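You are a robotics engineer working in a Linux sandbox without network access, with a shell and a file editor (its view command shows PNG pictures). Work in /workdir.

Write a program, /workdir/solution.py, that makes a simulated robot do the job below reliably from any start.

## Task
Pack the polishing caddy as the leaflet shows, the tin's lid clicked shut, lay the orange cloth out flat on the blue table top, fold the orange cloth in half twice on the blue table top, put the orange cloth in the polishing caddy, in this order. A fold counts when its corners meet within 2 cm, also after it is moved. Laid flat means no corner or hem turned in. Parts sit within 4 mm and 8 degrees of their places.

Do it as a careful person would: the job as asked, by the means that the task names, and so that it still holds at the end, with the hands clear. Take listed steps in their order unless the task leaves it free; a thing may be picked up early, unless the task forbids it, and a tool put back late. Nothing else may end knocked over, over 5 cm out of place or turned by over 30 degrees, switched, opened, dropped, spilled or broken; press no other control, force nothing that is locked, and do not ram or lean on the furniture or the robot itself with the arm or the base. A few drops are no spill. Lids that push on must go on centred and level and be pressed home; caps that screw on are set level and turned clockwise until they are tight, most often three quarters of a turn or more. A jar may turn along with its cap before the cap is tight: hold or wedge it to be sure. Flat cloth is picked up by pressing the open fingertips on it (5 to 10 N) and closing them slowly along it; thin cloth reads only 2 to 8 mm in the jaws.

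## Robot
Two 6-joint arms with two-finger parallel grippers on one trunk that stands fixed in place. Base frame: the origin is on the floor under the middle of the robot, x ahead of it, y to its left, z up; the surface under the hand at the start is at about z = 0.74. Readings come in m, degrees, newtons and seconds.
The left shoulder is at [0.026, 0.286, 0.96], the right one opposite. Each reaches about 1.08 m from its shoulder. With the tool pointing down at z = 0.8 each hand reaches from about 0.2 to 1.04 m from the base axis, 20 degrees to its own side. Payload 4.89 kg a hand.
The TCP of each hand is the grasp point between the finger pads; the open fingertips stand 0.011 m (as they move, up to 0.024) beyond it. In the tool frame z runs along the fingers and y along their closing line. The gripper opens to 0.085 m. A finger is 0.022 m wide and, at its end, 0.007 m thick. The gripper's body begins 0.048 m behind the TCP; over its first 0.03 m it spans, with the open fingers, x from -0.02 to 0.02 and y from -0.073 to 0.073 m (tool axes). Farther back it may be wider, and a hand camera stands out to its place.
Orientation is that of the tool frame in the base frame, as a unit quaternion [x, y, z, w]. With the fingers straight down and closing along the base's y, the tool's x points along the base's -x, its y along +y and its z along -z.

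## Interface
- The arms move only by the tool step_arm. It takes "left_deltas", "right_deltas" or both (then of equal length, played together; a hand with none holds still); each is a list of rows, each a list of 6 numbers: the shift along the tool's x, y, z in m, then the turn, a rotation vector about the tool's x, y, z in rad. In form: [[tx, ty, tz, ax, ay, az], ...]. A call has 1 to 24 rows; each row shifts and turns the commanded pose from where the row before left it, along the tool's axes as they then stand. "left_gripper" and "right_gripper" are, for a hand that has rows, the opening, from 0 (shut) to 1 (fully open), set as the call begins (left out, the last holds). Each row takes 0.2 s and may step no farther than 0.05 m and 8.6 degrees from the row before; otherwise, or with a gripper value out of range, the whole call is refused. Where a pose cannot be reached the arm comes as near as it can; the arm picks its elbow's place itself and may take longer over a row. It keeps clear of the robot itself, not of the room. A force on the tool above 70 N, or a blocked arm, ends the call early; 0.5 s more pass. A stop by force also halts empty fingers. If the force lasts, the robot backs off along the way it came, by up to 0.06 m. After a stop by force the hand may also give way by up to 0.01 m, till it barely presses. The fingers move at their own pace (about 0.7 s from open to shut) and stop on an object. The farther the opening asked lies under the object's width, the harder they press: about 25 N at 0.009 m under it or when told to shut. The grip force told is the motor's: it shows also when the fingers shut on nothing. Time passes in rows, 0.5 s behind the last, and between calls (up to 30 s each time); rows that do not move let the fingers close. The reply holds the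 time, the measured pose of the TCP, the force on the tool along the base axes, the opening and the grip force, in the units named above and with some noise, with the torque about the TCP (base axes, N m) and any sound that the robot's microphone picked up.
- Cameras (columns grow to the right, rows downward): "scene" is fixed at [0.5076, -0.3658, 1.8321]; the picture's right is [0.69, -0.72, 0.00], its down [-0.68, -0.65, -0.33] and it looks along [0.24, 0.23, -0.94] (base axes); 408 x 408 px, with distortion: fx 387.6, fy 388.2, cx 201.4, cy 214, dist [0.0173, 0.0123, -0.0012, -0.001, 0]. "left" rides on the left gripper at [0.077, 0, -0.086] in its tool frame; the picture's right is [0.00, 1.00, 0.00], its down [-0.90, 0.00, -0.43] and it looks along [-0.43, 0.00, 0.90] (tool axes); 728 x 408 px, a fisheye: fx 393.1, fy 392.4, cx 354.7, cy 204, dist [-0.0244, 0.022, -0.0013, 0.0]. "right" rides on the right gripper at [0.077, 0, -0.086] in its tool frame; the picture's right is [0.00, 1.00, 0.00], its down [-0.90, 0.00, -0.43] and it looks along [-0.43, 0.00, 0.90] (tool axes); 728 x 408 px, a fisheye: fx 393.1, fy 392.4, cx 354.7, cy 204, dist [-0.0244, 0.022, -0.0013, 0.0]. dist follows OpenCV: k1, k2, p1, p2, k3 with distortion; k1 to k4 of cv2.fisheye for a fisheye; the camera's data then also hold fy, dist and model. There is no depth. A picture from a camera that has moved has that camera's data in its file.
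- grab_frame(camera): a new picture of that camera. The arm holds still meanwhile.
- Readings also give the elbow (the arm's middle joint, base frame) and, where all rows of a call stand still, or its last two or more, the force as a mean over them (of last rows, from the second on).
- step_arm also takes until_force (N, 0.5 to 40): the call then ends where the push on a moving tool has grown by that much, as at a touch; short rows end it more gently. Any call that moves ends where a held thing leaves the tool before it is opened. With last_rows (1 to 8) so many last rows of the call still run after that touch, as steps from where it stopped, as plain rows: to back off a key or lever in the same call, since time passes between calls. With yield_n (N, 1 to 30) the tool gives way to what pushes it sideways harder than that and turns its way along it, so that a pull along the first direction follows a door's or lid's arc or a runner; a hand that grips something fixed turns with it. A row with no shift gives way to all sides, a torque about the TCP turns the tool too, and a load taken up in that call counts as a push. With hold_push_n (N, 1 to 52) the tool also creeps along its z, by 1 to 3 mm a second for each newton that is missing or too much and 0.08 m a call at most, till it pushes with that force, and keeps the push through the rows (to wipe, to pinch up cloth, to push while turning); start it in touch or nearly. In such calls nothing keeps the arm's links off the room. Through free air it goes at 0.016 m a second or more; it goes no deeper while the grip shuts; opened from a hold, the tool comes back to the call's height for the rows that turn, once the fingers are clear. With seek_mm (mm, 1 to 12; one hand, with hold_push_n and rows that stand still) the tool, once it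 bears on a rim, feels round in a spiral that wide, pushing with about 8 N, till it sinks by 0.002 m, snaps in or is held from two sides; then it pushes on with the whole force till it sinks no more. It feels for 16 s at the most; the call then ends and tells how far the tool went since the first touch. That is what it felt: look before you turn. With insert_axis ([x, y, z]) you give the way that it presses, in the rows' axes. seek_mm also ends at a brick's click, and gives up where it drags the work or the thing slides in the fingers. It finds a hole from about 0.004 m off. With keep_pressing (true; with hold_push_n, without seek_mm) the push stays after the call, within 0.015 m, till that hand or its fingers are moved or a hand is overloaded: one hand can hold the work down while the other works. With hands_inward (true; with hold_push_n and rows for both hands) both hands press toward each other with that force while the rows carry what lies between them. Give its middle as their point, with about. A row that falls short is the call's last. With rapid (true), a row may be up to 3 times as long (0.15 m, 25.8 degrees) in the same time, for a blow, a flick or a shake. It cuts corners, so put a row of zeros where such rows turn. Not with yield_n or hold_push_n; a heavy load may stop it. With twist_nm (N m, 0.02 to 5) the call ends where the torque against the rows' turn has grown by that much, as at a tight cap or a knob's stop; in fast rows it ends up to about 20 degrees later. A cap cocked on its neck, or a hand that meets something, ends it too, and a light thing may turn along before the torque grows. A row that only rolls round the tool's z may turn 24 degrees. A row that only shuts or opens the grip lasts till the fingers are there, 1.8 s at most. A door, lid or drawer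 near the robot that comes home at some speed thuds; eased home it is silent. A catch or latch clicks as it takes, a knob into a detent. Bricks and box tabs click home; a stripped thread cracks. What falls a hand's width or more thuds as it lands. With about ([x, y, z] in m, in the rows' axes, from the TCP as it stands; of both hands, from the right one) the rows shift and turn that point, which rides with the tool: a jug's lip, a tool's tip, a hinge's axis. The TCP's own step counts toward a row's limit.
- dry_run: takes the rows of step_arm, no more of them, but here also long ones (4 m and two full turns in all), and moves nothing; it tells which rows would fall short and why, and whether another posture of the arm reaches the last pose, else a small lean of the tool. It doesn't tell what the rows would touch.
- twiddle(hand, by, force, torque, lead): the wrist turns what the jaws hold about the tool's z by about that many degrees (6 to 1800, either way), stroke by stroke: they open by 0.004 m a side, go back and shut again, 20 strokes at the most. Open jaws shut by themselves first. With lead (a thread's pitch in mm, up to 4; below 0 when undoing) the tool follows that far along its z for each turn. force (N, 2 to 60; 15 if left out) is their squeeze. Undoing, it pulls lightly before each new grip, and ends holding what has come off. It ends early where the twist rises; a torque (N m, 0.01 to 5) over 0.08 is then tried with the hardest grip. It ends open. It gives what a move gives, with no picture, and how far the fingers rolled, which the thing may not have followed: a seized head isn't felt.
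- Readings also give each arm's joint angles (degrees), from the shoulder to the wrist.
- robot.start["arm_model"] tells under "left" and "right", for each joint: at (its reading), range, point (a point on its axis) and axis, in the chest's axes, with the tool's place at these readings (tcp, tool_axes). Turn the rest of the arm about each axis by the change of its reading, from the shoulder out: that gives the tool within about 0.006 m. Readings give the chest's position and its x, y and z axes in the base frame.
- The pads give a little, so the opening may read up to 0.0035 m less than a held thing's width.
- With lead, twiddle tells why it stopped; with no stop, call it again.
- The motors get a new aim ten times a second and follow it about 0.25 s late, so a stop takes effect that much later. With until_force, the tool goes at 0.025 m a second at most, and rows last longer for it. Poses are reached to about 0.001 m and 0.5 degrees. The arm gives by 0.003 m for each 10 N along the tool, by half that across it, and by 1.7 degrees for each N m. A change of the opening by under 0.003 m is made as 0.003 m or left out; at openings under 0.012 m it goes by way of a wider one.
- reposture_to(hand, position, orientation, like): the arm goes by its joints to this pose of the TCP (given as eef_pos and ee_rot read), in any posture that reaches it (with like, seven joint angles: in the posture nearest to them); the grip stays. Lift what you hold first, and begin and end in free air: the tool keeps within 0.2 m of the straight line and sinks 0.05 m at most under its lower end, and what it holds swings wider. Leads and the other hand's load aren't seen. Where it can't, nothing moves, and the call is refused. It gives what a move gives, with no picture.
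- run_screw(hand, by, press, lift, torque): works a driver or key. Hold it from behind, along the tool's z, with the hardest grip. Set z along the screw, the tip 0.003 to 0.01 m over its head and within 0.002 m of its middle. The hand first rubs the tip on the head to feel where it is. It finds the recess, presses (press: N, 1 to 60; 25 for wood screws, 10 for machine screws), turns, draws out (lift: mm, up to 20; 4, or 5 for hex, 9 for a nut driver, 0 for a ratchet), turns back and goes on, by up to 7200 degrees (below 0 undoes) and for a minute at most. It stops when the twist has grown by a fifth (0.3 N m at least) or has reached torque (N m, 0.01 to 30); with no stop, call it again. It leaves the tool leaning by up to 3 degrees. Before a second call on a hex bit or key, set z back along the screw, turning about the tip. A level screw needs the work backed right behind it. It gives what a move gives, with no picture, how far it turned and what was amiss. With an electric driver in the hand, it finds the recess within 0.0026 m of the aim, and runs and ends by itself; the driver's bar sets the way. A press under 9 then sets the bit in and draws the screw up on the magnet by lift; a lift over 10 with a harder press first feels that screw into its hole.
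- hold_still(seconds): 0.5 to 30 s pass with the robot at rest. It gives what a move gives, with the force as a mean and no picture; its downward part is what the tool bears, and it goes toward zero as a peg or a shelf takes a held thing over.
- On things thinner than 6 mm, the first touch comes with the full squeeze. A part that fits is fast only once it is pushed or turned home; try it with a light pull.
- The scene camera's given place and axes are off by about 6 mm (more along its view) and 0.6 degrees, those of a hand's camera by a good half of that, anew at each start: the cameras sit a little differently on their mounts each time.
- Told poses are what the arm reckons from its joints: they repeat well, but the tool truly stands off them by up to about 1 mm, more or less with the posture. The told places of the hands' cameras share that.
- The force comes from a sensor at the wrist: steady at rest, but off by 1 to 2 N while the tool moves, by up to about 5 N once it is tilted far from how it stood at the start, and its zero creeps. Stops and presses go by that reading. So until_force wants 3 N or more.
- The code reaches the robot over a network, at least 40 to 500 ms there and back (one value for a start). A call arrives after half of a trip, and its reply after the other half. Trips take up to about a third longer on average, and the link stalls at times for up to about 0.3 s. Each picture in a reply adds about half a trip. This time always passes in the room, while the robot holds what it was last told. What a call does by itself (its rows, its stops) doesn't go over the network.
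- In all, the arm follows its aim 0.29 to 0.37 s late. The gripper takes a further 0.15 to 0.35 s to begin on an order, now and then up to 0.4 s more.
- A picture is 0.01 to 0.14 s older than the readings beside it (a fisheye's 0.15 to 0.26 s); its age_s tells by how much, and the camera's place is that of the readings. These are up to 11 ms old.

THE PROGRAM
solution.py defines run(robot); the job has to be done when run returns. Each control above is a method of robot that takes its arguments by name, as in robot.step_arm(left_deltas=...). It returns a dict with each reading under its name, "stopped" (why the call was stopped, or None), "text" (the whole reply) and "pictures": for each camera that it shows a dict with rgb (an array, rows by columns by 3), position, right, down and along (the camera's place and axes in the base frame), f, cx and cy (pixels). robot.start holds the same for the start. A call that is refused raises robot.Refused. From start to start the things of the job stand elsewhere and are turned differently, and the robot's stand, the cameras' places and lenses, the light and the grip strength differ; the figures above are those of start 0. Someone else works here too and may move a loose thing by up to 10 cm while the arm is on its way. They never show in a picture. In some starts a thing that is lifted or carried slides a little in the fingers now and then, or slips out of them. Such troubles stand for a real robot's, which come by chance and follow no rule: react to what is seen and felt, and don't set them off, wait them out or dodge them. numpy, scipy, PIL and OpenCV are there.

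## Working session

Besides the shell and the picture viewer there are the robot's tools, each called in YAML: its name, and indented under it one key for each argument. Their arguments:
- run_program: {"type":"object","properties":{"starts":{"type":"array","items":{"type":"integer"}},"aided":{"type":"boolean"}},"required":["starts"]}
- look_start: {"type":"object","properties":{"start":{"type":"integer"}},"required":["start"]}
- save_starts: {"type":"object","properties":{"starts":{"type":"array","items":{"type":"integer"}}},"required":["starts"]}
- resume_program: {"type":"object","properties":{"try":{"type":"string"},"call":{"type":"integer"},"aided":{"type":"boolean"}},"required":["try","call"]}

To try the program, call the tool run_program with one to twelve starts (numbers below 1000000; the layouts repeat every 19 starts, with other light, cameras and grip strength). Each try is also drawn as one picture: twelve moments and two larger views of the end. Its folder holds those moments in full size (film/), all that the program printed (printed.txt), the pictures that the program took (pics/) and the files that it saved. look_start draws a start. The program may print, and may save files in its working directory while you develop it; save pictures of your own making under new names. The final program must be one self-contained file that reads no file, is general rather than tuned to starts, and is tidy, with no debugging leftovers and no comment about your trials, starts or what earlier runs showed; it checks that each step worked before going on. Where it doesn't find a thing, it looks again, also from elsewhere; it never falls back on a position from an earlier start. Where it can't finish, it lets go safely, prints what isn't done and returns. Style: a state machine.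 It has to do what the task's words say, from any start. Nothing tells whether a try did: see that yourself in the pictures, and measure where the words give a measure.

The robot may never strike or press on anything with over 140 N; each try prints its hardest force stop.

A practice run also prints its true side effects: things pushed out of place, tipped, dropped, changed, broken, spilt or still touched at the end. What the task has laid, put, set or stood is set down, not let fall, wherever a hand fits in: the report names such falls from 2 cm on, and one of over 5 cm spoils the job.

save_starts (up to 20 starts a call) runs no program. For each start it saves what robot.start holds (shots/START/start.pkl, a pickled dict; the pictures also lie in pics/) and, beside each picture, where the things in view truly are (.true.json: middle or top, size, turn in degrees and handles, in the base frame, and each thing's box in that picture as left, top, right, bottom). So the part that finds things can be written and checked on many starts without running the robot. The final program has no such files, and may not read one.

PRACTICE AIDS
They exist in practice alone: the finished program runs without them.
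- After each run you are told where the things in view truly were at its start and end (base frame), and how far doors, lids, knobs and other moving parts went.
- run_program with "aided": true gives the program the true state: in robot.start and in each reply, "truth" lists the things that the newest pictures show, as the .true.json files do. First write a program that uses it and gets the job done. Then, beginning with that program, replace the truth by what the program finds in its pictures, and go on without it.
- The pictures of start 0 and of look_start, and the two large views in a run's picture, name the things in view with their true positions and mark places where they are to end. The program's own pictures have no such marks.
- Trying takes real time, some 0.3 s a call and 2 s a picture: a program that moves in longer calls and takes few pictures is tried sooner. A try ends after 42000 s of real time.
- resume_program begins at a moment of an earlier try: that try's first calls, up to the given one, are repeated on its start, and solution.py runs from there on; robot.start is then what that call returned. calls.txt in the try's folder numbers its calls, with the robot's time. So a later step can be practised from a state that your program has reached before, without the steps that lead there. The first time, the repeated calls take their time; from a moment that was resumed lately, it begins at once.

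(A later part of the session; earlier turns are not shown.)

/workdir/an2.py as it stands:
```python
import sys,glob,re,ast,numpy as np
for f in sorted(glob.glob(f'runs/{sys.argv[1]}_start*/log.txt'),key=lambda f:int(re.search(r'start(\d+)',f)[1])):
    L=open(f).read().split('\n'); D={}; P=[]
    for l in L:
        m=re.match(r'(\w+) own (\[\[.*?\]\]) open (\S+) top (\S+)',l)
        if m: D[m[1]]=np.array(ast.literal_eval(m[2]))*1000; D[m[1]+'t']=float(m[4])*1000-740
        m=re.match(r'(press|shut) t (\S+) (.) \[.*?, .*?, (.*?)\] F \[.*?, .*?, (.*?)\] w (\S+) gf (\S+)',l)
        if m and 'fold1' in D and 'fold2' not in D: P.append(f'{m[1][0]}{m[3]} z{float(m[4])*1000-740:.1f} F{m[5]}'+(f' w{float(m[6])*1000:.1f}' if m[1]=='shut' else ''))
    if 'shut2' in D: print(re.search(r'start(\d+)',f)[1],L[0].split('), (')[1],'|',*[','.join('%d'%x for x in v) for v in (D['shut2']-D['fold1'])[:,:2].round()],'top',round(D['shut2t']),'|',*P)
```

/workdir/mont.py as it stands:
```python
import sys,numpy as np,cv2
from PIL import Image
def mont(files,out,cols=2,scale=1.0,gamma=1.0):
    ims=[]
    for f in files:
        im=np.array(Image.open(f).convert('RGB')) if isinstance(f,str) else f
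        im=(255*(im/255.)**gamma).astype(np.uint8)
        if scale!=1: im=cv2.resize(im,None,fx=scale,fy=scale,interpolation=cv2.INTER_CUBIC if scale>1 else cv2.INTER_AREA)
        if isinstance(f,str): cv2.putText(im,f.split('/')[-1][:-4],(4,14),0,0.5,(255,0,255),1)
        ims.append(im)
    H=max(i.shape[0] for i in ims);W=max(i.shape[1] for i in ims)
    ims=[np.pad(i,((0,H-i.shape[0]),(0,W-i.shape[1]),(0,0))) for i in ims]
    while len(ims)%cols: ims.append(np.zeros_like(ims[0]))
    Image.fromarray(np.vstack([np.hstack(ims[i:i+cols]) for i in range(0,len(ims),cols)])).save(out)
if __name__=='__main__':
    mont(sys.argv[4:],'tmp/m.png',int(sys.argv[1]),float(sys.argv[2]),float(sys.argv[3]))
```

run_program:
  starts: [16,35,54,73,92,111,130,149,168,187,206,225]
  aided: true

```text
start 16: the program ran to its end; ended at 132 s after 58 calls; force stops 0; side effects: none; picture: runs/012_start16/film.png
truly, at the start (base frame, m): polishing caddy middle [0.789, -0.351, 0.755], turned 21.0 degrees; wax tin middle [0.74, 0.288, 0.757], turned -71.0 degrees; polish bottle middle [0.84, 0.263, 0.788], turned -67.0 degrees; tire shine bottle middle [0.956, 0.225, 0.783], turned 150.0 degrees; glass cleaner bottle middle [0.62, 0.373, 0.778], turned 99.0 degrees; wax tin lid middle [0.595, 0.231, 0.746], turned -145.0 degrees; orange cloth middle [0.658, 0.021, 0.743], its own corners [[0.52, 0.133, 0.741], [0.546, -0.173, 0.747], [0.639, 0.113, 0.742], [0.827, 0.153, 0.741]], 64% lying open; blue table top top [0.86, -0.02, 0.74], turned -90.0 degrees; polishing caddy top [0.801, -0.383, 0.744], turned 21.0 degrees
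truly, at the end (base frame, m): polishing caddy middle [0.789, -0.351, 0.755], turned 21.0 degrees; wax tin middle [0.74, 0.288, 0.757], turned -71.0 degrees; polish bottle middle [0.84, 0.263, 0.788], turned -67.0 degrees; tire shine bottle middle [0.956, 0.225, 0.783], turned 150.0 degrees; glass cleaner bottle middle [0.62, 0.373, 0.778], turned 99.0 degrees; wax tin lid middle [0.595, 0.231, 0.746], turned -145.0 degrees; orange cloth middle [0.808, -0.379, 0.754], its own corners [[0.908, -0.424, 0.745], [0.899, -0.407, 0.745], [0.911, -0.423, 0.747], [0.9, -0.416, 0.748]], 27% lying open; blue table top top [0.86, -0.02, 0.74], turned -90.0 degrees; polishing caddy top [0.801, -0.383, 0.744], turned 21.0 degrees; caddy leaflet middle [1.102, -0.24, 0.873], turned -102.0 degrees

start 35: the program ran to its end; ended at 135 s after 61 calls; force stops 0; side effects: none; picture: runs/012_start35/film.png
truly, at the start (base frame, m): polishing caddy middle [0.789, -0.351, 0.755], turned 21.0 degrees; wax tin middle [0.74, 0.288, 0.757], turned -71.0 degrees; polish bottle middle [0.84, 0.263, 0.788], turned -67.0 degrees; tire shine bottle middle [0.956, 0.225, 0.783], turned 150.0 degrees; glass cleaner bottle middle [0.62, 0.373, 0.778], turned 99.0 degrees; wax tin lid middle [0.595, 0.231, 0.746], turned -145.0 degrees; orange cloth middle [0.658, 0.021, 0.743], its own corners [[0.52, 0.133, 0.741], [0.546, -0.173, 0.747], [0.639, 0.113, 0.742], [0.827, 0.153, 0.741]], 64% lying open; blue table top top [0.86, -0.02, 0.74], turned -90.0 degrees; polishing caddy top [0.801, -0.383, 0.744], turned 21.0 degrees
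truly, at the end (base frame, m): polishing caddy middle [0.789, -0.351, 0.755], turned 21.0 degrees; wax tin middle [0.74, 0.288, 0.757], turned -71.0 degrees; polish bottle middle [0.84, 0.263, 0.788], turned -67.0 degrees; tire shine bottle middle [0.956, 0.225, 0.783], turned 150.0 degrees; glass cleaner bottle middle [0.62, 0.373, 0.778], turned 99.0 degrees; wax tin lid middle [0.595, 0.231, 0.746], turned -145.0 degrees; orange cloth middle [0.805, -0.377, 0.753], its own corners [[0.86, -0.401, 0.745], [0.84, -0.411, 0.745], [0.904, -0.452, 0.771], [0.943, -0.364, 0.752]], 36% lying open; blue table top top [0.86, -0.02, 0.74], turned -90.0 degrees; polishing caddy top [0.801, -0.383, 0.744], turned 21.0 degrees; caddy leaflet middle [1.102, -0.24, 0.873], turned -102.0 degrees

start 54: the program ran to its end; ended at 129 s after 59 calls; force stops 0; side effects: none; picture: runs/012_start54/film.png
truly, at the start (base frame, m): polishing caddy middle [0.788, -0.352, 0.755], turned 21.0 degrees; wax tin middle [0.74, 0.288, 0.757], turned -71.0 degrees; polish bottle middle [0.84, 0.262, 0.788], turned -67.0 degrees; tire shine bottle middle [0.957, 0.225, 0.783], turned 150.0 degrees; glass cleaner bottle middle [0.621, 0.373, 0.778], turned 99.0 degrees; wax tin lid middle [0.595, 0.231, 0.746], turned -145.0 degrees; orange cloth middle [0.658, 0.02, 0.743], its own corners [[0.52, 0.133, 0.741], [0.546, -0.174, 0.747], [0.639, 0.113, 0.742], [0.828, 0.153, 0.741]], 64% lying open; blue table top top [0.86, -0.02, 0.74], turned -90.0 degrees; polishing caddy top [0.801, -0.383, 0.744], turned 21.0 degrees
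truly, at the end (base frame, m): polishing caddy middle [0.788, -0.352, 0.755], turned 21.0 degrees; wax tin middle [0.74, 0.288, 0.757], turned -71.0 degrees; polish bottle middle [0.84, 0.262, 0.788], turned -67.0 degrees; tire shine bottle middle [0.957, 0.225, 0.783], turned 150.0 degrees; glass cleaner bottle middle [0.621, 0.373, 0.778], turned 99.0 degrees; wax tin lid middle [0.595, 0.231, 0.746], turned -145.0 degrees; orange cloth middle [0.804, -0.379, 0.749], its own corners [[0.906, -0.43, 0.745], [0.892, -0.436, 0.745], [0.906, -0.422, 0.75], [0.899, -0.414, 0.748]], 28% lying open; blue table top top [0.86, -0.02, 0.74], turned -90.0 degrees; polishing caddy top [0.801, -0.383, 0.744], turned 21.0 degrees; caddy leaflet middle [1.102, -0.241, 0.873], turned -102.0 degrees

start 73: the program ran to its end; ended at 115 s after 62 calls; force stops 0; side effects: none; picture: runs/012_start73/film.png
truly, at the start (base frame, m): polishing caddy middle [0.788, -0.352, 0.755], turned 21.0 degrees; wax tin middle [0.74, 0.288, 0.757], turned -71.0 degrees; polish bottle middle [0.84, 0.262, 0.788], turned -67.0 degrees; tire shine bottle middle [0.957, 0.225, 0.783], turned 150.0 degrees; glass cleaner bottle middle [0.621, 0.373, 0.778], turned 99.0 degrees; wax tin lid middle [0.595, 0.231, 0.746], turned -145.0 degrees; orange cloth middle [0.658, 0.02, 0.743], its own corners [[0.52, 0.133, 0.741], [0.546, -0.174, 0.747], [0.639, 0.113, 0.742], [0.828, 0.153, 0.741]], 64% lying open; blue table top top [0.86, -0.02, 0.74], turned -90.0 degrees; polishing caddy top [0.801, -0.383, 0.744], turned 21.0 degrees
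truly, at the end (base frame, m): polishing caddy middle [0.788, -0.352, 0.755], turned 21.0 degrees; wax tin middle [0.74, 0.288, 0.757], turned -71.0 degrees; polish bottle middle [0.84, 0.262, 0.788], turned -67.0 degrees; tire shine bottle middle [0.957, 0.225, 0.783], turned 150.0 degrees; glass cleaner bottle middle [0.621, 0.373, 0.778], turned 99.0 degrees; wax tin lid middle [0.595, 0.231, 0.746], turned -145.0 degrees; orange cloth middle [0.8, -0.385, 0.753], its own corners [[0.896, -0.437, 0.745], [0.881, -0.457, 0.745], [0.892, -0.442, 0.746], [0.901, -0.384, 0.75]], 29% lying open; blue table top top [0.86, -0.02, 0.74], turned -90.0 degrees; polishing caddy top [0.801, -0.383, 0.744], turned 21.0 degrees; caddy leaflet middle [1.102, -0.241, 0.873], turned -102.0 degrees

start 92: the program ran to its end; ended at 90 s after 40 calls; force stops 0; side effects: none; picture: runs/012_start92/film.png
truly, at the start (base frame, m): polishing caddy middle [0.789, -0.351, 0.755], turned 21.0 degrees; wax tin middle [0.74, 0.288, 0.757], turned -71.0 degrees; polish bottle middle [0.84, 0.263, 0.788], turned -67.0 degrees; tire shine bottle middle [0.956, 0.225, 0.783], turned 150.0 degrees; glass cleaner bottle middle [0.62, 0.373, 0.778], turned 99.0 degrees; wax tin lid middle [0.595, 0.231, 0.746], turned -145.0 degrees; orange cloth middle [0.658, 0.021, 0.743], its own corners [[0.52, 0.133, 0.741], [0.546, -0.173, 0.747], [0.639, 0.113, 0.742], [0.827, 0.153, 0.741]], 64% lying open; blue table top top [0.86, -0.02, 0.74], turned -90.0 degrees; polishing caddy top [0.801, -0.383, 0.744], turned 21.0 degrees
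truly, at the end (base frame, m): polishing caddy middle [0.789, -0.351, 0.755], turned 21.0 degrees; wax tin middle [0.74, 0.288, 0.757], turned -71.0 degrees; polish bottle middle [0.84, 0.263, 0.788], turned -67.0 degrees; tire shine bottle middle [0.956, 0.225, 0.783], turned 150.0 degrees; glass cleaner bottle middle [0.62, 0.373, 0.778], turned 99.0 degrees; wax tin lid middle [0.595, 0.231, 0.746], turned -145.0 degrees; orange cloth middle [0.634, 0.019, 0.75], its own corners [[0.7, 0.01, 0.747], [0.679, -0.055, 0.741], [0.713, -0.078, 0.741], [0.706, 0.006, 0.741]], 30% lying open; blue table top top [0.86, -0.02, 0.74], turned -90.0 degrees; polishing caddy top [0.801, -0.383, 0.744], turned 21.0 degrees

start 111: the program ran to its end; ended at 119 s after 57 calls; force stops 0; side effects: none; picture: runs/012_start111/film.png
truly, at the start (base frame, m): polishing caddy middle [0.789, -0.351, 0.755], turned 21.0 degrees; wax tin middle [0.74, 0.288, 0.757], turned -71.0 degrees; polish bottle middle [0.84, 0.263, 0.788], turned -67.0 degrees; tire shine bottle middle [0.956, 0.225, 0.783], turned 150.0 degrees; glass cleaner bottle middle [0.62, 0.373, 0.778], turned 99.0 degrees; wax tin lid middle [0.595, 0.231, 0.746], turned -145.0 degrees; orange cloth middle [0.658, 0.021, 0.743], its own corners [[0.52, 0.133, 0.741], [0.546, -0.173, 0.747], [0.639, 0.113, 0.742], [0.827, 0.153, 0.741]], 64% lying open; blue table top top [0.86, -0.02, 0.74], turned -90.0 degrees; polishing caddy top [0.801, -0.383, 0.744], turned 21.0 degrees
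truly, at the end (base frame, m): polishing caddy middle [0.789, -0.351, 0.755], turned 21.0 degrees; wax tin middle [0.74, 0.288, 0.757], turned -71.0 degrees; polish bottle middle [0.84, 0.263, 0.788], turned -67.0 degrees; tire shine bottle middle [0.956, 0.225, 0.783], turned 150.0 degrees; glass cleaner bottle middle [0.62, 0.373, 0.778], turned 99.0 degrees; wax tin lid middle [0.595, 0.231, 0.746], turned -145.0 degrees; orange cloth middle [0.802, -0.379, 0.749], its own corners [[0.902, -0.427, 0.745], [0.896, -0.434, 0.745], [0.901, -0.427, 0.749], [0.895, -0.413, 0.749]], 28% lying open; blue table top top [0.86, -0.02, 0.74], turned -90.0 degrees; polishing caddy top [0.801, -0.383, 0.744], turned 21.0 degrees; caddy leaflet middle [1.102, -0.24, 0.873], turned -102.0 degrees

start 130: the program ran to its end; ended at 143 s after 62 calls; force stops 0; side effects: none; picture: runs/012_start130/film.png
truly, at the start (base frame, m): polishing caddy middle [0.788, -0.352, 0.755], turned 21.0 degrees; wax tin middle [0.74, 0.288, 0.757], turned -71.0 degrees; polish bottle middle [0.84, 0.262, 0.788], turned -67.0 degrees; tire shine bottle middle [0.957, 0.225, 0.783], turned 150.0 degrees; glass cleaner bottle middle [0.621, 0.373, 0.778], turned 99.0 degrees; wax tin lid middle [0.595, 0.231, 0.746], turned -145.0 degrees; orange cloth middle [0.658, 0.02, 0.743], its own corners [[0.52, 0.133, 0.741], [0.546, -0.174, 0.747], [0.639, 0.113, 0.742], [0.828, 0.153, 0.741]], 64% lying open; blue table top top [0.86, -0.02, 0.74], turned -90.0 degrees; polishing caddy top [0.801, -0.383, 0.744], turned 21.0 degrees
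truly, at the end (base frame, m): polishing caddy middle [0.788, -0.352, 0.755], turned 21.0 degrees; wax tin middle [0.74, 0.288, 0.757], turned -71.0 degrees; polish bottle middle [0.84, 0.262, 0.788], turned -67.0 degrees; tire shine bottle middle [0.957, 0.225, 0.783], turned 150.0 degrees; glass cleaner bottle middle [0.621, 0.373, 0.778], turned 99.0 degrees; wax tin lid middle [0.595, 0.231, 0.746], turned -145.0 degrees; orange cloth middle [0.801, -0.383, 0.751], its own corners [[0.904, -0.428, 0.745], [0.883, -0.435, 0.745], [0.904, -0.43, 0.747], [0.896, -0.413, 0.748]], 28% lying open; blue table top top [0.86, -0.02, 0.74], turned -90.0 degrees; polishing caddy top [0.801, -0.383, 0.744], turned 21.0 degrees; caddy leaflet middle [1.102, -0.241, 0.873], turned -102.0 degrees

start 149: the program ran to its end; ended at 115 s after 57 calls; force stops 0; side effects: none; picture: runs/012_start149/film.png
truly, at the start (base frame, m): polishing caddy middle [0.788, -0.352, 0.755], turned 21.0 degrees; wax tin middle [0.74, 0.288, 0.757], turned -71.0 degrees; polish bottle middle [0.84, 0.262, 0.788], turned -67.0 degrees; tire shine bottle middle [0.957, 0.225, 0.783], turned 150.0 degrees; glass cleaner bottle middle [0.621, 0.373, 0.778], turned 99.0 degrees; wax tin lid middle [0.595, 0.231, 0.746], turned -145.0 degrees; orange cloth middle [0.658, 0.02, 0.743], its own corners [[0.52, 0.133, 0.741], [0.546, -0.174, 0.747], [0.639, 0.113, 0.742], [0.828, 0.153, 0.741]], 64% lying open; blue table top top [0.86, -0.02, 0.74], turned -90.0 degrees; polishing caddy top [0.801, -0.383, 0.744], turned 21.0 degrees
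truly, at the end (base frame, m): polishing caddy middle [0.788, -0.352, 0.755], turned 21.0 degrees; wax tin middle [0.74, 0.288, 0.757], turned -71.0 degrees; polish bottle middle [0.84, 0.262, 0.788], turned -67.0 degrees; tire shine bottle middle [0.957, 0.225, 0.783], turned 150.0 degrees; glass cleaner bottle middle [0.621, 0.373, 0.778], turned 99.0 degrees; wax tin lid middle [0.595, 0.231, 0.746], turned -145.0 degrees; orange cloth middle [0.786, -0.381, 0.751], its own corners [[0.888, -0.412, 0.745], [0.862, -0.433, 0.745], [0.891, -0.433, 0.745], [0.888, -0.414, 0.746]], 29% lying open; blue table top top [0.86, -0.02, 0.74], turned -90.0 degrees; polishing caddy top [0.801, -0.383, 0.744], turned 21.0 degrees; caddy leaflet middle [1.102, -0.241, 0.873], turned -102.0 degrees

start 168: the program ran to its end; ended at 141 s after 61 calls; force stops 0; side effects: none; picture: runs/012_start168/film.png
truly, at the start (base frame, m): polishing caddy middle [0.788, -0.352, 0.755], turned 21.0 degrees; wax tin middle [0.74, 0.288, 0.757], turned -71.0 degrees; polish bottle middle [0.84, 0.262, 0.788], turned -67.0 degrees; tire shine bottle middle [0.957, 0.225, 0.783], turned 150.0 degrees; glass cleaner bottle middle [0.621, 0.373, 0.778], turned 99.0 degrees; wax tin lid middle [0.595, 0.231, 0.746], turned -145.0 degrees; orange cloth middle [0.658, 0.02, 0.743], its own corners [[0.52, 0.133, 0.741], [0.546, -0.174, 0.747], [0.639, 0.113, 0.742], [0.828, 0.153, 0.741]], 64% lying open; blue table top top [0.86, -0.02, 0.74], turned -90.0 degrees; polishing caddy top [0.801, -0.383, 0.744], turned 21.0 degrees
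truly, at the end (base frame, m): polishing caddy middle [0.788, -0.352, 0.755], turned 21.0 degrees; wax tin middle [0.74, 0.288, 0.757], turned -71.0 degrees; polish bottle middle [0.84, 0.262, 0.788], turned -67.0 degrees; tire shine bottle middle [0.957, 0.225, 0.783], turned 150.0 degrees; glass cleaner bottle middle [0.621, 0.373, 0.778], turned 99.0 degrees; wax tin lid middle [0.595, 0.231, 0.746], turned -145.0 degrees; orange cloth middle [0.797, -0.392, 0.749], its own corners [[0.834, -0.297, 0.754], [0.824, -0.303, 0.755], [0.826, -0.277, 0.745], [0.854, -0.308, 0.747]], 29% lying open; blue table top top [0.86, -0.02, 0.74], turned -90.0 degrees; polishing caddy top [0.801, -0.383, 0.744], turned 21.0 degrees; caddy leaflet middle [1.102, -0.241, 0.873], turned -102.0 degrees

start 187: the program ran to its end; ended at 134 s after 65 calls; force stops 0; side effects: none; picture: runs/012_start187/film.png
truly, at the start (base frame, m): polishing caddy middle [0.788, -0.352, 0.755], turned 21.0 degrees; wax tin middle [0.74, 0.288, 0.757], turned -71.0 degrees; polish bottle middle [0.84, 0.262, 0.788], turned -67.0 degrees; tire shine bottle middle [0.957, 0.225, 0.783], turned 150.0 degrees; glass cleaner bottle middle [0.621, 0.373, 0.778], turned 99.0 degrees; wax tin lid middle [0.595, 0.231, 0.746], turned -145.0 degrees; orange cloth middle [0.658, 0.02, 0.743], its own corners [[0.52, 0.133, 0.741], [0.546, -0.174, 0.747], [0.639, 0.113, 0.742], [0.828, 0.153, 0.741]], 64% lying open; blue table top top [0.86, -0.02, 0.74], turned -90.0 degrees; polishing caddy top [0.801, -0.383, 0.744], turned 21.0 degrees
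truly, at the end (base frame, m): polishing caddy middle [0.788, -0.352, 0.755], turned 21.0 degrees; wax tin middle [0.74, 0.288, 0.757], turned -71.0 degrees; polish bottle middle [0.84, 0.262, 0.788], turned -67.0 degrees; tire shine bottle middle [0.957, 0.225, 0.783], turned 150.0 degrees; glass cleaner bottle middle [0.621, 0.373, 0.778], turned 99.0 degrees; wax tin lid middle [0.595, 0.231, 0.746], turned -145.0 degrees; orange cloth middle [0.794, -0.389, 0.75], its own corners [[0.82, -0.29, 0.748], [0.822, -0.295, 0.76], [0.823, -0.277, 0.745], [0.844, -0.297, 0.745]], 29% lying open; blue table top top [0.86, -0.02, 0.74], turned -90.0 degrees; polishing caddy top [0.801, -0.383, 0.744], turned 21.0 degrees; caddy leaflet middle [1.102, -0.241, 0.873], turned -102.0 degrees

start 206: the program ran to its end; ended at 138 s after 57 calls; force stops 0; side effects: none; picture: runs/012_start206/film.png
truly, at the start (base frame, m): polishing caddy middle [0.789, -0.351, 0.755], turned 21.0 degrees; wax tin middle [0.74, 0.288, 0.757], turned -71.0 degrees; polish bottle middle [0.84, 0.263, 0.788], turned -67.0 degrees; tire shine bottle middle [0.956, 0.225, 0.783], turned 150.0 degrees; glass cleaner bottle middle [0.62, 0.373, 0.778], turned 99.0 degrees; wax tin lid middle [0.595, 0.231, 0.746], turned -145.0 degrees; orange cloth middle [0.658, 0.021, 0.743], its own corners [[0.52, 0.133, 0.741], [0.546, -0.173, 0.747], [0.639, 0.113, 0.742], [0.827, 0.153, 0.741]], 64% lying open; blue table top top [0.86, -0.02, 0.74], turned -90.0 degrees; polishing caddy top [0.801, -0.383, 0.744], turned 21.0 degrees
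truly, at the end (base frame, m): polishing caddy middle [0.764, -0.447, 0.755], turned 22.0 degrees; wax tin middle [0.74, 0.288, 0.757], turned -71.0 degrees; polish bottle middle [0.84, 0.263, 0.788], turned -67.0 degrees; tire shine bottle middle [0.956, 0.225, 0.783], turned 150.0 degrees; glass cleaner bottle middle [0.62, 0.373, 0.778], turned 99.0 degrees; wax tin lid middle [0.595, 0.231, 0.746], turned -145.0 degrees; orange cloth middle [0.843, -0.421, 0.765], its own corners [[0.903, -0.454, 0.785], [0.885, -0.373, 0.741], [0.834, -0.305, 0.741], [0.843, -0.445, 0.745]], 29% lying open; blue table top top [0.86, -0.02, 0.74], turned -90.0 degrees; polishing caddy top [0.776, -0.479, 0.744], turned 22.0 degrees; caddy leaflet middle [1.102, -0.24, 0.873], turned -102.0 degrees

start 225: the program ran to its end; ended at 84 s after 44 calls; force stops 0; side effects: none; picture: runs/012_start225/film.png
truly, at the start (base frame, m): polishing caddy middle [0.788, -0.352, 0.755], turned 21.0 degrees; wax tin middle [0.74, 0.288, 0.757], turned -71.0 degrees; polish bottle middle [0.84, 0.262, 0.788], turned -67.0 degrees; tire shine bottle middle [0.957, 0.225, 0.783], turned 150.0 degrees; glass cleaner bottle middle [0.621, 0.373, 0.778], turned 99.0 degrees; wax tin lid middle [0.595, 0.231, 0.746], turned -145.0 degrees; orange cloth middle [0.658, 0.02, 0.743], its own corners [[0.52, 0.133, 0.741], [0.546, -0.174, 0.747], [0.639, 0.113, 0.742], [0.828, 0.153, 0.741]], 64% lying open; blue table top top [0.86, -0.02, 0.74], turned -90.0 degrees; polishing caddy top [0.801, -0.383, 0.744], turned 21.0 degrees
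truly, at the end (base frame, m): polishing caddy middle [0.788, -0.352, 0.755], turned 21.0 degrees; wax tin middle [0.74, 0.288, 0.757], turned -71.0 degrees; polish bottle middle [0.84, 0.262, 0.788], turned -67.0 degrees; tire shine bottle middle [0.957, 0.225, 0.783], turned 150.0 degrees; glass cleaner bottle middle [0.621, 0.373, 0.778], turned 99.0 degrees; wax tin lid middle [0.595, 0.231, 0.746], turned -145.0 degrees; orange cloth middle [0.801, 0.056, 0.746], its own corners [[0.787, -0.017, 0.749], [0.799, -0.017, 0.751], [0.881, -0.022, 0.749], [0.879, -0.011, 0.741]], 26% lying open; blue table top top [0.86, -0.02, 0.74], turned -90.0 degrees; polishing caddy top [0.801, -0.383, 0.744], turned 21.0 degrees
```

```bash
cd /workdir; python3 an.py 012 up2 uflip uironed; python3 an2.py 012
```

```text
# 16 0((0.05,0.015,8,(-0.005,-0.005),30,1),('R',0.07,0.025,8,-0.005,(0.055,0.04,0.026),0.006),('T',0.045,0.02,45,30))
   up1 0,3,3 8,3,-7 | fold1 -2,-1,1 3,-11,1 | STOP stopped in row 1 (right hand): the held thing left the tool; the commanded pose is now the measured one | up2[33 h199] -10,-4,-1 -16,-4,2 17,-4,0 10,12,-1 | fold2[18 h23] 0,-5 -10,-2 8,-3 3,11 | end[20 h32] 0,-7 0,12 3,-8 -3,3  w l2.8 r2.8 r3.6 l3.2 r3.2
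# 35 1((0.05,0.015,8,(-0.005,-0.005),30,1),('R',0.07,0.025,8,-0.005,(0.026,),0.006),('P',0.045,0.025,0.5,0))
   up1 0,3,4 7,2,-8 | fold1 -1,3,1 1,-9,1 | STOP stopped in row 1 (right hand): the held thing left the tool; the commanded pose is now the measured one | up2[47 h194] -5,3,11 -15,13,12 6,-27,1 14,11,-25 | fold2[74 h40] -23,9 -29,24 15,-36 38,4 | end[113 h48] -25,12 -47,6 7,-48 64,30  w l2.9 r2.3 r3.6 l3.6 r3.1
# 54 2((0.05,0.015,8,(-0.003,-0.005),30,1),('R',0.085,0.025,8,-0.005,(0.07,0.055,0.04,0.026),0.008),('T',0.045,0.02,45,30))
   up1 2,3,4 6,2,-6 | fold1 2,-4,6 3,-7,2 | STOP stopped in row 1 (right hand): the held thing left the tool; the commanded pose is now the measured one | up2[33 h199] -10,-5,-2 -10,-8,9 10,-1,-2 10,14,-5 | fold2[31 h25] 2,-4 -17,-6 6,-2 8,12 | end[23 h28] 2,-6 -13,-5 6,0 4,11  w l2.8 r2.0 r4.0 l4.0 r2.4
# 73 3((0.05,0.015,8,(-0.003,-0.005),30,1),('R',0.085,0.025,8,-0.005,(0.06,0.035),0.012),('P',0.045,0.025,0.5,0))
   up1 1,2,4 7,2,-6 | fold1 -2,-2,6 2,-11,1 | STOP stopped in row 1 (left hand): the held thing left the tool; the commanded pose is now the measured one | up2[47 h198] -9,-7,-2 -12,-9,12 11,-10,4 9,25,-14 | fold2[54 h34] 1,-4 -23,-12 3,-8 19,23 | end[75 h36] -1,-8 -24,-17 -7,-10 32,35  w l2.7 r2.7 r4.1 l3.7 r2.7
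# 92 4((0.05,0.015,8,(0,-0.005),30,1),('R',0.06,0.025,8,-0.005,(0.04,0.02),0.004),('T',0.045,0.02,45,30))
   up1 1,2,4 11,2,-6 | fold1 1,-4,6 4,-8,2 | up2[93 h189] -23,46,-17 -19,-24,27 13,-36,7 28,14,-17 | fold2[89 h39] 0,39 -20,-26 14,-49 6,35  w l2.4 r2.4 r10.4 l4.0
# 111 5((0.05,0.015,8,(0,-0.005),30,1),('R',0.07,0.025,14,-0.005,(0.05,0.026),0.006),('T',0.045,0.02,45,30))
   up1 2,3,4 9,4,-5 | fold1 2,-6,0 6,-8,1 | STOP stopped in row 1 (right hand): the held thing left the tool; the commanded pose is now the measured one | up2[34 h201] -13,-2,-2 -15,-4,0 19,-6,0 9,12,0 | fold2[17 h24] 0,-2 -8,0 8,-6 2,6 | end[21 h24] 2,-3 -6,-7 2,-3 2,13  w l2.9 r2.3 r4.0 l4.4 r3.6
# 130 6((0.05,0.015,8,(-0.007,-0.007),30,1),('R',0.07,0.025,4.5,-0.005,(0.05,0.026),0.006),('P',0.045,0.025,0.5,0))
   up1 2,3,5 9,4,-6 | fold1 0,0,2 3,-8,2 | up2[25 h199] -8,-8,-2 -10,-5,2 14,-2,2 4,14,-2 | fold2[24 h24] 1,-6 -12,-4 6,-3 6,12 | end[25 h33] 6,-5 -16,-1 5,-6 5,12  w l2.4 r2.4 r4.0 l4.4 r4.0
# 149 7((0.05,0.015,8,(-0.007,-0.007),30,1),('R',0.07,0.025,8,-0.005,(0.05,0.03,0.015),0),('T',0.045,0.02,45,30))
   up1 1,2,4 11,1,-8 | fold1 -2,2,0 1,-8,2 | up2[19 h193] -8,-3,1 -8,1,2 10,-8,2 6,10,-5 | fold2[23 h42] -4,-2 -14,1 8,-7 10,7 | end[33 h49] 11,7 -23,2 2,-13 10,5  w l2.3 r2.7 r4.7 l3.9 r2.7
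# 168 8((0.05,0.015,8,(-0.005,-0.005),30,1),('N',0.05,0.028,9,0.04,0,3),('P',0.045,0.025,0.5,0))
   up1 2,3,4 7,2,-6 | fold1 -1,2,1 1,-7,2 | up2[291 h331] -2,10,142 0,16,144 18,-26,-138 -16,0,-148 | fold2[45 h33] -6,12 5,13 11,-29 -11,5 | end[41 h36] 1,1 12,4 3,-21 -15,17  w l2.5 r2.5 l6.1 r4.0 r3.6
# 187 9((0.05,0.015,8,(-0.003,-0.003),30,1),('N',0.045,0.028,9,0.037,1,3),('P',0.045,0.025,0.5,0))
   up1 2,1,3 6,3,-8 | fold1 -3,1,1 2,-9,2 | up2[319 h336] 1,-8,136 5,1,168 1,-4,-152 -7,10,-152 | fold2[24 h45] 7,-3 3,-2 -3,-3 -7,9 | end[28 h42] 7,-1 6,4 1,-13 -15,11  w l2.4 r2.9 l4.5 r3.2 r4.0
# 206 10((0.05,0.015,8,(-0.005,-0.008),30,1),('F',0.06,0.028,9,0.045,0,2.5),('T',0.045,0.02,45,30))
   up1 2,2,5 8,2,-7 | fold1 1,-4,6 4,-8,1 | up2[41 h45] -12,-2,3 -12,2,21 10,-10,-12 13,10,-12 | uflip[39 h32] 7,1,13 19,6,-3 -15,-14,-5 -12,6,-5 | uironed[37 h20] 9,-4,3 20,0,0 -17,-8,-2 -12,12,-2 | fold2[37 h20] 9,-4 20,0 -17,-8 -12,12 | STOP stopped in row 15 (right hand): the held thing left the tool; the commanded pose is now the measured one | end[169 h61] 8,-70 26,11 9,94 -43,-36  w l2.8 r2.4 l2.8 r4.9 r0.7
# 225 11((0.05,0.015,8,(-0.003,-0.003),30,1),('F',0.05,0.028,9,0.04,1,3.5),('T',0.045,0.02,45,30))
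   up1 2,3,3 10,5,-7 | fold1 -1,0,3 2,-14,8 | up2[52 h42] -24,2,10 -22,2,12 24,-8,-6 22,4,-16 | uflip[92 h32] -48,1,4 -36,2,5 44,-7,1 41,5,-9 | uironed[94 h31] -50,0,2 -38,0,4 44,-5,2 42,6,-6 | fold2[94 h31] -50,0 -38,0 44,-5 42,6  w l2.4 r2.4 l4.4 r3.2
16 'R', 0.07, 0.025, 8, -0.005, (0.055, 0.04, 0.026), 0.006 | 28,-7 28,-4 -43,-14 -41,-10 top 37 | pr z18.7 F9.6 pl z18.2 F5.2 sr z31.3 F1.4 w3.6 sl z32.9 F2.8 w3.6
35 'R', 0.07, 0.025, 8, -0.005, (0.026,), 0.006 | 28,10 29,14 -34,-9 -19,4 top 33 | pr z18.9 F5.9 pl z17.6 F8.1 sr z32.8 F5.1 w4.4 sl z32.0 F2.0 w3.6
54 'R', 0.085, 0.025, 8, -0.005, (0.07, 0.055, 0.04, 0.026), 0.008 | 56,-18 53,-7 -44,-4 -40,-1 top 44 | pr z12.3 F8.3 pl z12.8 F7.0 sr z32.6 F0.9 w4.0 sl z33.5 F2.1 w4.4
73 'R', 0.085, 0.025, 8, -0.005, (0.06, 0.035), 0.012 | 27,-1 37,-1 -36,2 -29,7 top 44 | pr z13.0 F7.4 pl z13.4 F7.1 sr z37.3 F1.5 w4.1 sl z37.7 F2.4 w3.7
92 'R', 0.06, 0.025, 8, -0.005, (0.04, 0.02), 0.004 | 20,4 24,5 -21,-1 -20,0 top 22 | pr z22.0 F8.3 pl z21.0 F6.4 sr z28.2 F1.8 w10.4 sl z30.0 F0.8 w8.0
111 'R', 0.07, 0.025, 14, -0.005, (0.05, 0.026), 0.006 | 31,-7 31,-3 -37,-4 -38,-1 top 36 | pr z17.4 F13.8 pl z18.0 F10.1 sr z29.2 F0.0 w4.0 sl z31.8 F4.0 w6.4
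130 'R', 0.07, 0.025, 4.5, -0.005, (0.05, 0.026), 0.006 | 30,-9 31,-7 -39,-4 -38,0 top 37 | pr z18.9 F3.2 pl z20.9 F3.1 sr z31.4 F0.2 w4.0 sl z33.9 F3.4 w6.0
149 'R', 0.07, 0.025, 8, -0.005, (0.05, 0.03, 0.015), 0 | 30,-1 30,0 -33,0 -28,3 top 45 | pr z18.2 F8.7 pl z18.3 F6.6 sr z26.4 F7.9 w5.1 sl z26.3 F7.6 w6.2
168 'N', 0.05, 0.028, 9, 0.04, 0, 3 | 17,6 20,9 -16,4 -16,5 top 29 | pr z21.6 F13.5 pl z21.5 F12.6 sr z25.3 F16.2 w4.4 sl z25.6 F16.2 w8.0
187 'N', 0.045, 0.028, 9, 0.037, 1, 3 | 33,2 36,12 0,0 0,0 top 37 | pr z22.5 F11.5 pl z22.9 F12.0 sr z25.5 F13.5 w3.2 sl z25.9 F12.5 w4.8
206 'F', 0.06, 0.028, 9, 0.045, 0, 2.5 | 13,1 7,12 -32,1 -24,11 top 35 | pr z19.9 F10.1 pl z19.8 F10.6 sr z26.1 F13.3 w7.3 sl z25.8 F15.0 w3.2
225 'F', 0.05, 0.028, 9, 0.04, 1, 3.5 | 38,4 39,3 0,0 0,0 top 29 | pr z22.1 F11.1 pl z22.2 F10.6 sr z25.6 F11.4 w3.6 sl z25.5 F9.9 w6.4
```

```bash
cd /workdir; python3 an.py 012 up2 over2 shut3 up3 over3 | sed 's/STOP[^|]*|//' | head -16 | tr '|' '\n'; cat runs/012_start111/log.txt | cut -c1-260 | sed -n 20,62p
```

```text
# 16 0((0.05,0.015,8,(-0.005,-0.005),30,1),('R',0.07,0.025,8,-0.005,(0.055,0.04,0.026),0.006),('T',0.045,0.02,45,30))
   up1 0,3,3 8,3,-7 
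 fold1 -2,-1,1 3,-11,1 
  up2[33 h199] -10,-4,-1 -16,-4,2 17,-4,0 10,12,-1 
 over2[17 h38] 0,-6 -10,-2 7,-3 3,10 
 fold2[18 h23] 0,-5 -10,-2 8,-3 3,11 
 shut3[17 h31] 0,-5 -10,-2 8,-3 2,11 
 up3[28 h196] -12,-10,-2 -10,0,0 12,0,-2 8,10,4 
 over3[20 h36] 0,-8 0,12 3,-7 -4,4 
 end[20 h32] 0,-7 0,12 3,-8 -3,3  w l2.8 r2.8 r3.6 l3.2 r3.2
# 35 1((0.05,0.015,8,(-0.005,-0.005),30,1),('R',0.07,0.025,8,-0.005,(0.026,),0.006),('P',0.045,0.025,0.5,0))
   up1 0,3,4 7,2,-8 
 fold1 -1,3,1 1,-9,1 
  up2[47 h194] -5,3,11 -15,13,12 6,-27,1 14,11,-25 
 over2[72 h39] -23,8 -29,24 12,-36 39,5 
 fold2[74 h40] -23,9 -29,24 15,-36 38,4 
 shut3[76 h50] -25,9 -30,24 18,-36 38,2 
 up3[84 h190] -6,28,18 -18,10,23 -10,-50,-2 34,13,-39 
 over3[115 h45] -26,12 -47,6 7,-48 66,30 
 end[113 h48] -25,12 -47,6 7,-48 64,30  w l2.9 r2.3 r3.6 l3.6 r3.1
# 54 2((0.05,0.015,8,(-0.003,-0.005),30,1),('R',0.085,0.025,8,-0.005,(0.07,0.055,0.04,0.026),0.008),('T',0.045,0.02,45,30))
   up1 2,3,4 6,2,-6 
 fold1 2,-4,6 3,-7,2 
  up2[33 h199] -10,-5,-2 -10,-8,9 10,-1,-2 10,14,-5 
 over2[30 h45] 2,-4 -16,-6 6,-2 8,12 
 fold2[31 h25] 2,-4 -17,-6 6,-2 8,12 
 shut3[31 h34] 2,-4 -17,-6 6,-2 8,12 
 up3[34 h201] -11,-5,-5 -16,-6,4 16,4,-2 12,7,2 
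 over3[23 h38] 3,-6 -12,-5 5,0 4,11 
 end[23 h28] 2,-6 -13,-5 6,0 4,11  w l2.8 r2.0 r4.0 l4.0 r2.4
# 73 3((0.05,0.015,8,(-0.003,-0.005),30,1),('R',0.085,0.025,8,-0.005,(0.06,0.035),0.012),('P',0.045,0.025,0.5,0))
   up1 1,2,4 7,2,-6 
 fold1 -2,-2,6 2,-11,1 
  up2[47 h198] -9,-7,-2 -12,-9,12 11,-10,4 9,25,-14 
 over2[54 h42] 0,-4 -24,-11 4,-8 20,23 
 fold2[54 h34] 1,-4 -23,-12 3,-8 19,23 
 shut3[53 h28] 2,-4 -22,-12 2,-8 19,22 
 up3[73 h221] -15,-4,-3 -24,-16,9 13,-13,7 26,33,-13 
 over3[75 h52] 0,-8 -24,-18 -8,-9 31,34 
 end[75 h36] -1,-8 -24,-17 -7,-10 32,35  w l2.7 r2.7 r4.1 l3.7 r2.7
# 92 4((0.05,0.015,8,(0,-0.005),30,1),('R',0.06,0.025,8,-0.005,(0.04,0.02),0.004),('T',0.045,0.02,45,30))
   up1 1,2,4 11,2,-6 
 fold1 1,-4,6 4,-8,2 
 up2[93 h189] -23,46,-17 -19,-24,27 13,-36,7 28,14,-17 
 over2[89 h33] 0,39 -20,-26 13,-49 7,35 
 fold2[89 h39] 0,39 -20,-26 14,-49 6,35  w l2.4 r2.4 r10.4 l4.0
# 111 5((0.05,0.015,8,(0,-0.005),30,1),('R',0.07,0.025,14,-0.005,(0.05,0.026),0.006),('T',0.045,0.02,45,30))
   up1 2,3,4 9,4,-5 
 fold1 2,-6,0 6,-8,1 
  up2[34 h201] -13,-2,-2 -15,-4,0 19,-6,0 9,12,0 
 over2[16 h40] -1,-2 -8,0 7,-6 2,6 
 fold2[17 h24] 0,-2 -8,0 8,-6 2,6 
 shut3[17 h35] 0,-2 -8,0 8,-6 2,6 
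 up3[39 h203] -8,0,-6 -20,-6,2 13,-7,4 15,12,0 
 over3[21 h42] 2,-3 -6,-7 2,-3 2,13 
 end[21 h24] 2,-3 -6,-7 2,-3 2,13  w l2.9 r2.3 r4.0 l4.4 r3.6
# 130 6((0.05,0.015,8,(-0.007,-0.007),30,1),('R',0.07,0.025,4.5,-0.005,(0.05,0.026),0.006),('P',0.045,0.025,0.5,0))
   up1 2,3,5 9,4,-6 
 fold1 0,0,2 3,-8,2 
 up2[25 h199] -8,-8,-2 -10,-5,2 14,-2,2 4,14,-2 
 over2[24 h41] 1,-6 -13,-4 6,-3 6,12 
 fold2[24 h24] 1,-6 -12,-4 6,-3 6,12 
 shut3[23 h23] 2,-6 -12,-4 4,-2 4,13 
 up3[47 h215] -9,-2,-8 -27,7,1 15,-12,3 20,6,4 
 over3[25 h35] 6,-5 -16,-1 5,-6 5,12 
 end[25 h33] 6,-5 -16,-1 5,-6 5,12  w l2.4 r2.4 r4.0 l4.4 r4.0
# 149 7((0.05,0.015,8,(-0.007,-0.007),30,1),('R',0.07,0.025,8,-0.005,(0.05,0.03,0.015),0),('T',0.045,0.02,45,30))
   up1 1,2,4 11,1,-8 
 fold1 -2,2,0 1,-8,2 
 up2[19 h193] -8,-3,1 -8,1,2 10,-8,2 6,10,-5 
 over2[22 h42] -4,-1 -13,1 7,-7 9,7 
 fold2[23 h42] -4,-2 -14,1 8,-7 10,7 
 shut3[23 h51] -3,-2 -13,2 7,-8 10,8 
 up3[34 h211] -12,6,-6 -11,6,3 15,-14,3 8,2,-1 
 over3[33 h53] 11,6 -23,3 2,-13 10,4 
 end[33 h49] 11,7 -23,2 2,-13 10,5  w l2.3 r2.7 r4.7 l3.9 r2.7
over1 own [[0.507, -0.018, 0.741], [0.509, -0.024, 0.747], [0.83, -0.019, 0.743], [0.824, -0.011, 0.741]] open 0.51 top 0.765 out [[0.516, 0.123], [0.509, -0.024], [0.83, -0.019], [0.829, 0.131]] gap 323
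fold1 own [[0.507, -0.018, 0.741], [0.509, -0.024, 0.741], [0.83, -0.019, 0.742], [0.824, -0.011, 0.741]] open 0.52 top 0.756 out [[0.514, 0.127], [0.509, -0.024], [0.83, -0.019], [0.83, 0.14]] gap 323
press t 55.9 r [0.665, 0.0023, 0.7574] F [-1.2, -1.1, 13.8] w 0.072 gf 4.7 tq [0.03, 0.14, 0.01] err [0.0001, -0.001, 0.0041, 0.3572, -0.0814, -0.0806]
press t 55.9 l [0.6681, 0.1085, 0.758] F [0.4, 0.0, 10.1] w 0.0712 gf 2.9 tq [-0.05, -0.04, 0.05] err [0.0015, 0.0001, 0.003, 0.0332, 0.162, -0.0013]
step t 58.8 r [0.6648, 0.0029, 0.7628] F [-1.1, 0.7, 14.3] w 0.0516 gf 4.6 tq [0.01, 0.18, -0.03] err [-0.0001, -0.0004, 0.0043, 0.2757, 0.1639, 0.3232]
step t 58.8 l [0.6684, 0.1082, 0.763] F [0.7, -0.2, 14.6] w 0.0516 gf 3.4 tq [0.05, 0.09, -0.01] err [0.0018, -0.0002, 0.0044, -0.0484, 0.1593, -0.3255]
step t 61.6 r [0.6651, 0.0031, 0.7658] F [-0.2, -2.0, 13.8] w 0.0268 gf 2.6 tq [0.19, 0.21, -0.05] err [0.0002, -0.0002, 0.0041, 0.2757, 0.4066, 0.2408]
step t 61.6 l [0.6675, 0.1081, 0.7661] F [0.2, 0.2, 14.5] w 0.026 gf 3.2 tq [-0.2, 0.05, -0.02] err [0.0009, -0.0003, 0.0044, 0.1137, 0.2425, -0.0828]
ruck2 own [[0.531, -0.02, 0.741], [0.534, -0.025, 0.741], [0.808, -0.019, 0.742], [0.802, -0.011, 0.741]] open 0.45 top 0.771 out [[0.537, 0.128], [0.534, -0.025], [0.808, -0.019], [0.808, 0.14]] gap 277
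STOP stopped in row 1 (right hand): the held thing left the tool; the commanded pose is now the measured one
lifted2 own [[0.53, -0.021, 0.741], [0.532, -0.026, 0.741], [0.808, -0.02, 0.742], [0.802, -0.011, 0.741]] open 0.45 top 0.773 out [[0.534, 0.126], [0.532, -0.026], [0.808, -0.02], [0.808, 0.14]] gap 278
sync right [0.0, 0.0001, 0.0003, 0.0, -0.0806, 0.0815]
shut t 69.2 r [0.6641, 0.0024, 0.7692] F [0.3, 0.0, 0.0] w 0.004 gf 30.2 tq [0.19, 0.04, -0.01] err [0.0, 0.0, 0.0, 0.0, 0.0, 0.0]
shut t 69.2 l [0.6668, 0.1085, 0.7718] F [-0.1, 0.0, 4.0] w 0.0064 gf 14.9 tq [-0.1, 0.05, 0.0] err [0.0006, -0.0002, 0.0013, 0.1621, -0.0011, -0.1621]
shut2 own [[0.538, -0.025, 0.741], [0.54, -0.027, 0.742], [0.793, -0.023, 0.742], [0.786, -0.012, 0.741]] open 0.41 top 0.776 out [[0.542, 0.126], [0.538, -0.025], [0.793, -0.023], [0.792, 0.135]] gap 255
sync left [0.0002, -0.0002, -0.0001, 0.1621, -0.0011, -0.1621]
up2 t 73.7 r [0.6643, 0.003, 0.9341] F [-0.4, -2.7, -0.9] w 0.004 gf 30.6 tq [0.22, -0.02, 0.0] err [-0.0006, -0.0004, 0.0006, 0.2757, 0.0009, 0.1621]
up2 t 73.7 l [0.666, 0.1083, 0.9339] F [0.8, 2.9, 0.5] w 0.0044 gf 30.4 tq [-0.32, 0.07, 0.03] err [-0.0006, -0.0001, 0.0004, 0.2757, -0.0018, -0.3242]
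up2 own [[0.651, -0.02, 0.78], [0.649, -0.021, 0.782], [0.683, -0.023, 0.782], [0.673, -0.006, 0.782]] open 0.07 top 0.941 out [[0.633, 0.133], [0.649, -0.021], [0.683, -0.023], [0.702, 0.128]] gap 34
over2 own [[0.696, -0.074, 0.742], [0.689, -0.072, 0.741], [0.704, -0.078, 0.745], [0.699, -0.066, 0.744]] open 0.25 top 0.78 out [[0.558, -0.077], [0.704, -0.078], [0.714, 0.078], [0.574, 0.086]] gap 16
fold2 own [[0.698, -0.074, 0.742], [0.69, -0.072, 0.741], [0.706, -0.078, 0.744], [0.7, -0.066, 0.744]] open 0.27 top 0.764 out [[0.559, 0.086], [0.547, -0.079], [0.706, -0.078], [0.716, 0.079]] gap 17
carry 21.0 21.0 25.1596 85.8404
press t 96.6 r [0.5572, 0.0024, 0.779] F [1.2, -2.4, -1.1] w 0.0452 gf 0.0 tq [0.25, 0.06, 0.18] err [-0.0002, -0.0008, -0.0005, 0.2158, -0.1733, -0.0215]
shut t 99.2 r [0.5572, 0.0024, 0.779] F [0.9, -2.4, -1.0] w 0.0036 gf 30.6 tq [0.26, 0.06, 0.19] err [-0.0002, -0.0008, -0.0005, 0.2158, -0.1733, -0.0215]
shut3 own [[0.701, -0.074, 0.742], [0.693, -0.072, 0.741], [0.709, -0.078, 0.744], [0.703, -0.066, 0.744]] open 0.26 top 0.775 out [[0.549, -0.073], [0.709, -0.078], [0.717, 0.08], [0.56, 0.08]] gap 17
up3 t 102.8 r [0.6194, -0.002, 0.95] F [0.6, -0.9, -0.8] w 0.0036 gf 30.5 tq [0.12, 0.05, 0.01] err [-0.0007, 0.0002, -0.0002, -0.0705, -0.1008, -0.1264]
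up3 own [[0.592, -0.068, 0.776], [0.58, -0.074, 0.784], [0.613, -0.075, 0.786], [0.615, -0.056, 0.782]] open 0.07 top 0.943 out [[0.58, -0.074], [0.619, -0.081], [0.648, 0.081], [0.585, 0.067]] gap 39
L 0.1341
over3 t 113.1 r [0.7372, -0.4072, 0.7869] F [1.4, -1.6, -0.5] w 0.0036 gf 30.4 tq [0.23, 0.2, 0.09] err [-0.0012, -0.0003, 0.0017, -0.2553, -0.0251, -0.2136]
over3 own [[0.902, -0.427, 0.745], [0.896, -0.434, 0.745], [0.901, -0.427, 0.749], [0.895, -0.413, 0.749]] open 0.26 top 0.782 out [[0.708, -0.332], [0.763, -0.481], [0.902, -0.427], [0.854, -0.275]] gap 21
end own [[0.902, -0.427, 0.745], [0.896, -0.434, 0.745], [0.901, -0.427, 0.749], [0.895, -0.413, 0.749]] open 0.28 top 0.764 out [[0.706, -0.328], [0.756, -0.486], [0.902, -0.427], [0.854, -0.276]] gap 21
tray [[-0.069, 0.085, 0.012], [-0.079, -0.08, 0.015], [0.078, -0.077, 0.001], [0.088, 0.081, 0.002]]
```

```bash
cd /workdir; ls runs/012_start111/ | head -50; python3 mont.py 2 1 1 runs/012_start111/p*fold2_r.png runs/012_start16/p*fold2_r.png runs/012_start111/p*fold2_l.png runs/012_start16/p*fold2_l.png runs/012_start111/p*end_r.png runs/012_start16/p*end_r.png
```

```text
calls.txt
film
film.png
log.txt
p00_shut2_r.pkl
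p00_shut2_r.png
p01_shut2_l.pkl
p01_shut2_l.png
p02_fold2_r.pkl
p02_fold2_r.png
p03_fold2_l.pkl
p03_fold2_l.png
p04_precarry_s.pkl
p04_precarry_s.png
p05_shut3_l.pkl
p05_shut3_l.png
p06_up3_l.pkl
p06_up3_l.png
p07_end_r.pkl
p07_end_r.png
pics
printed.txt
solution.py
```

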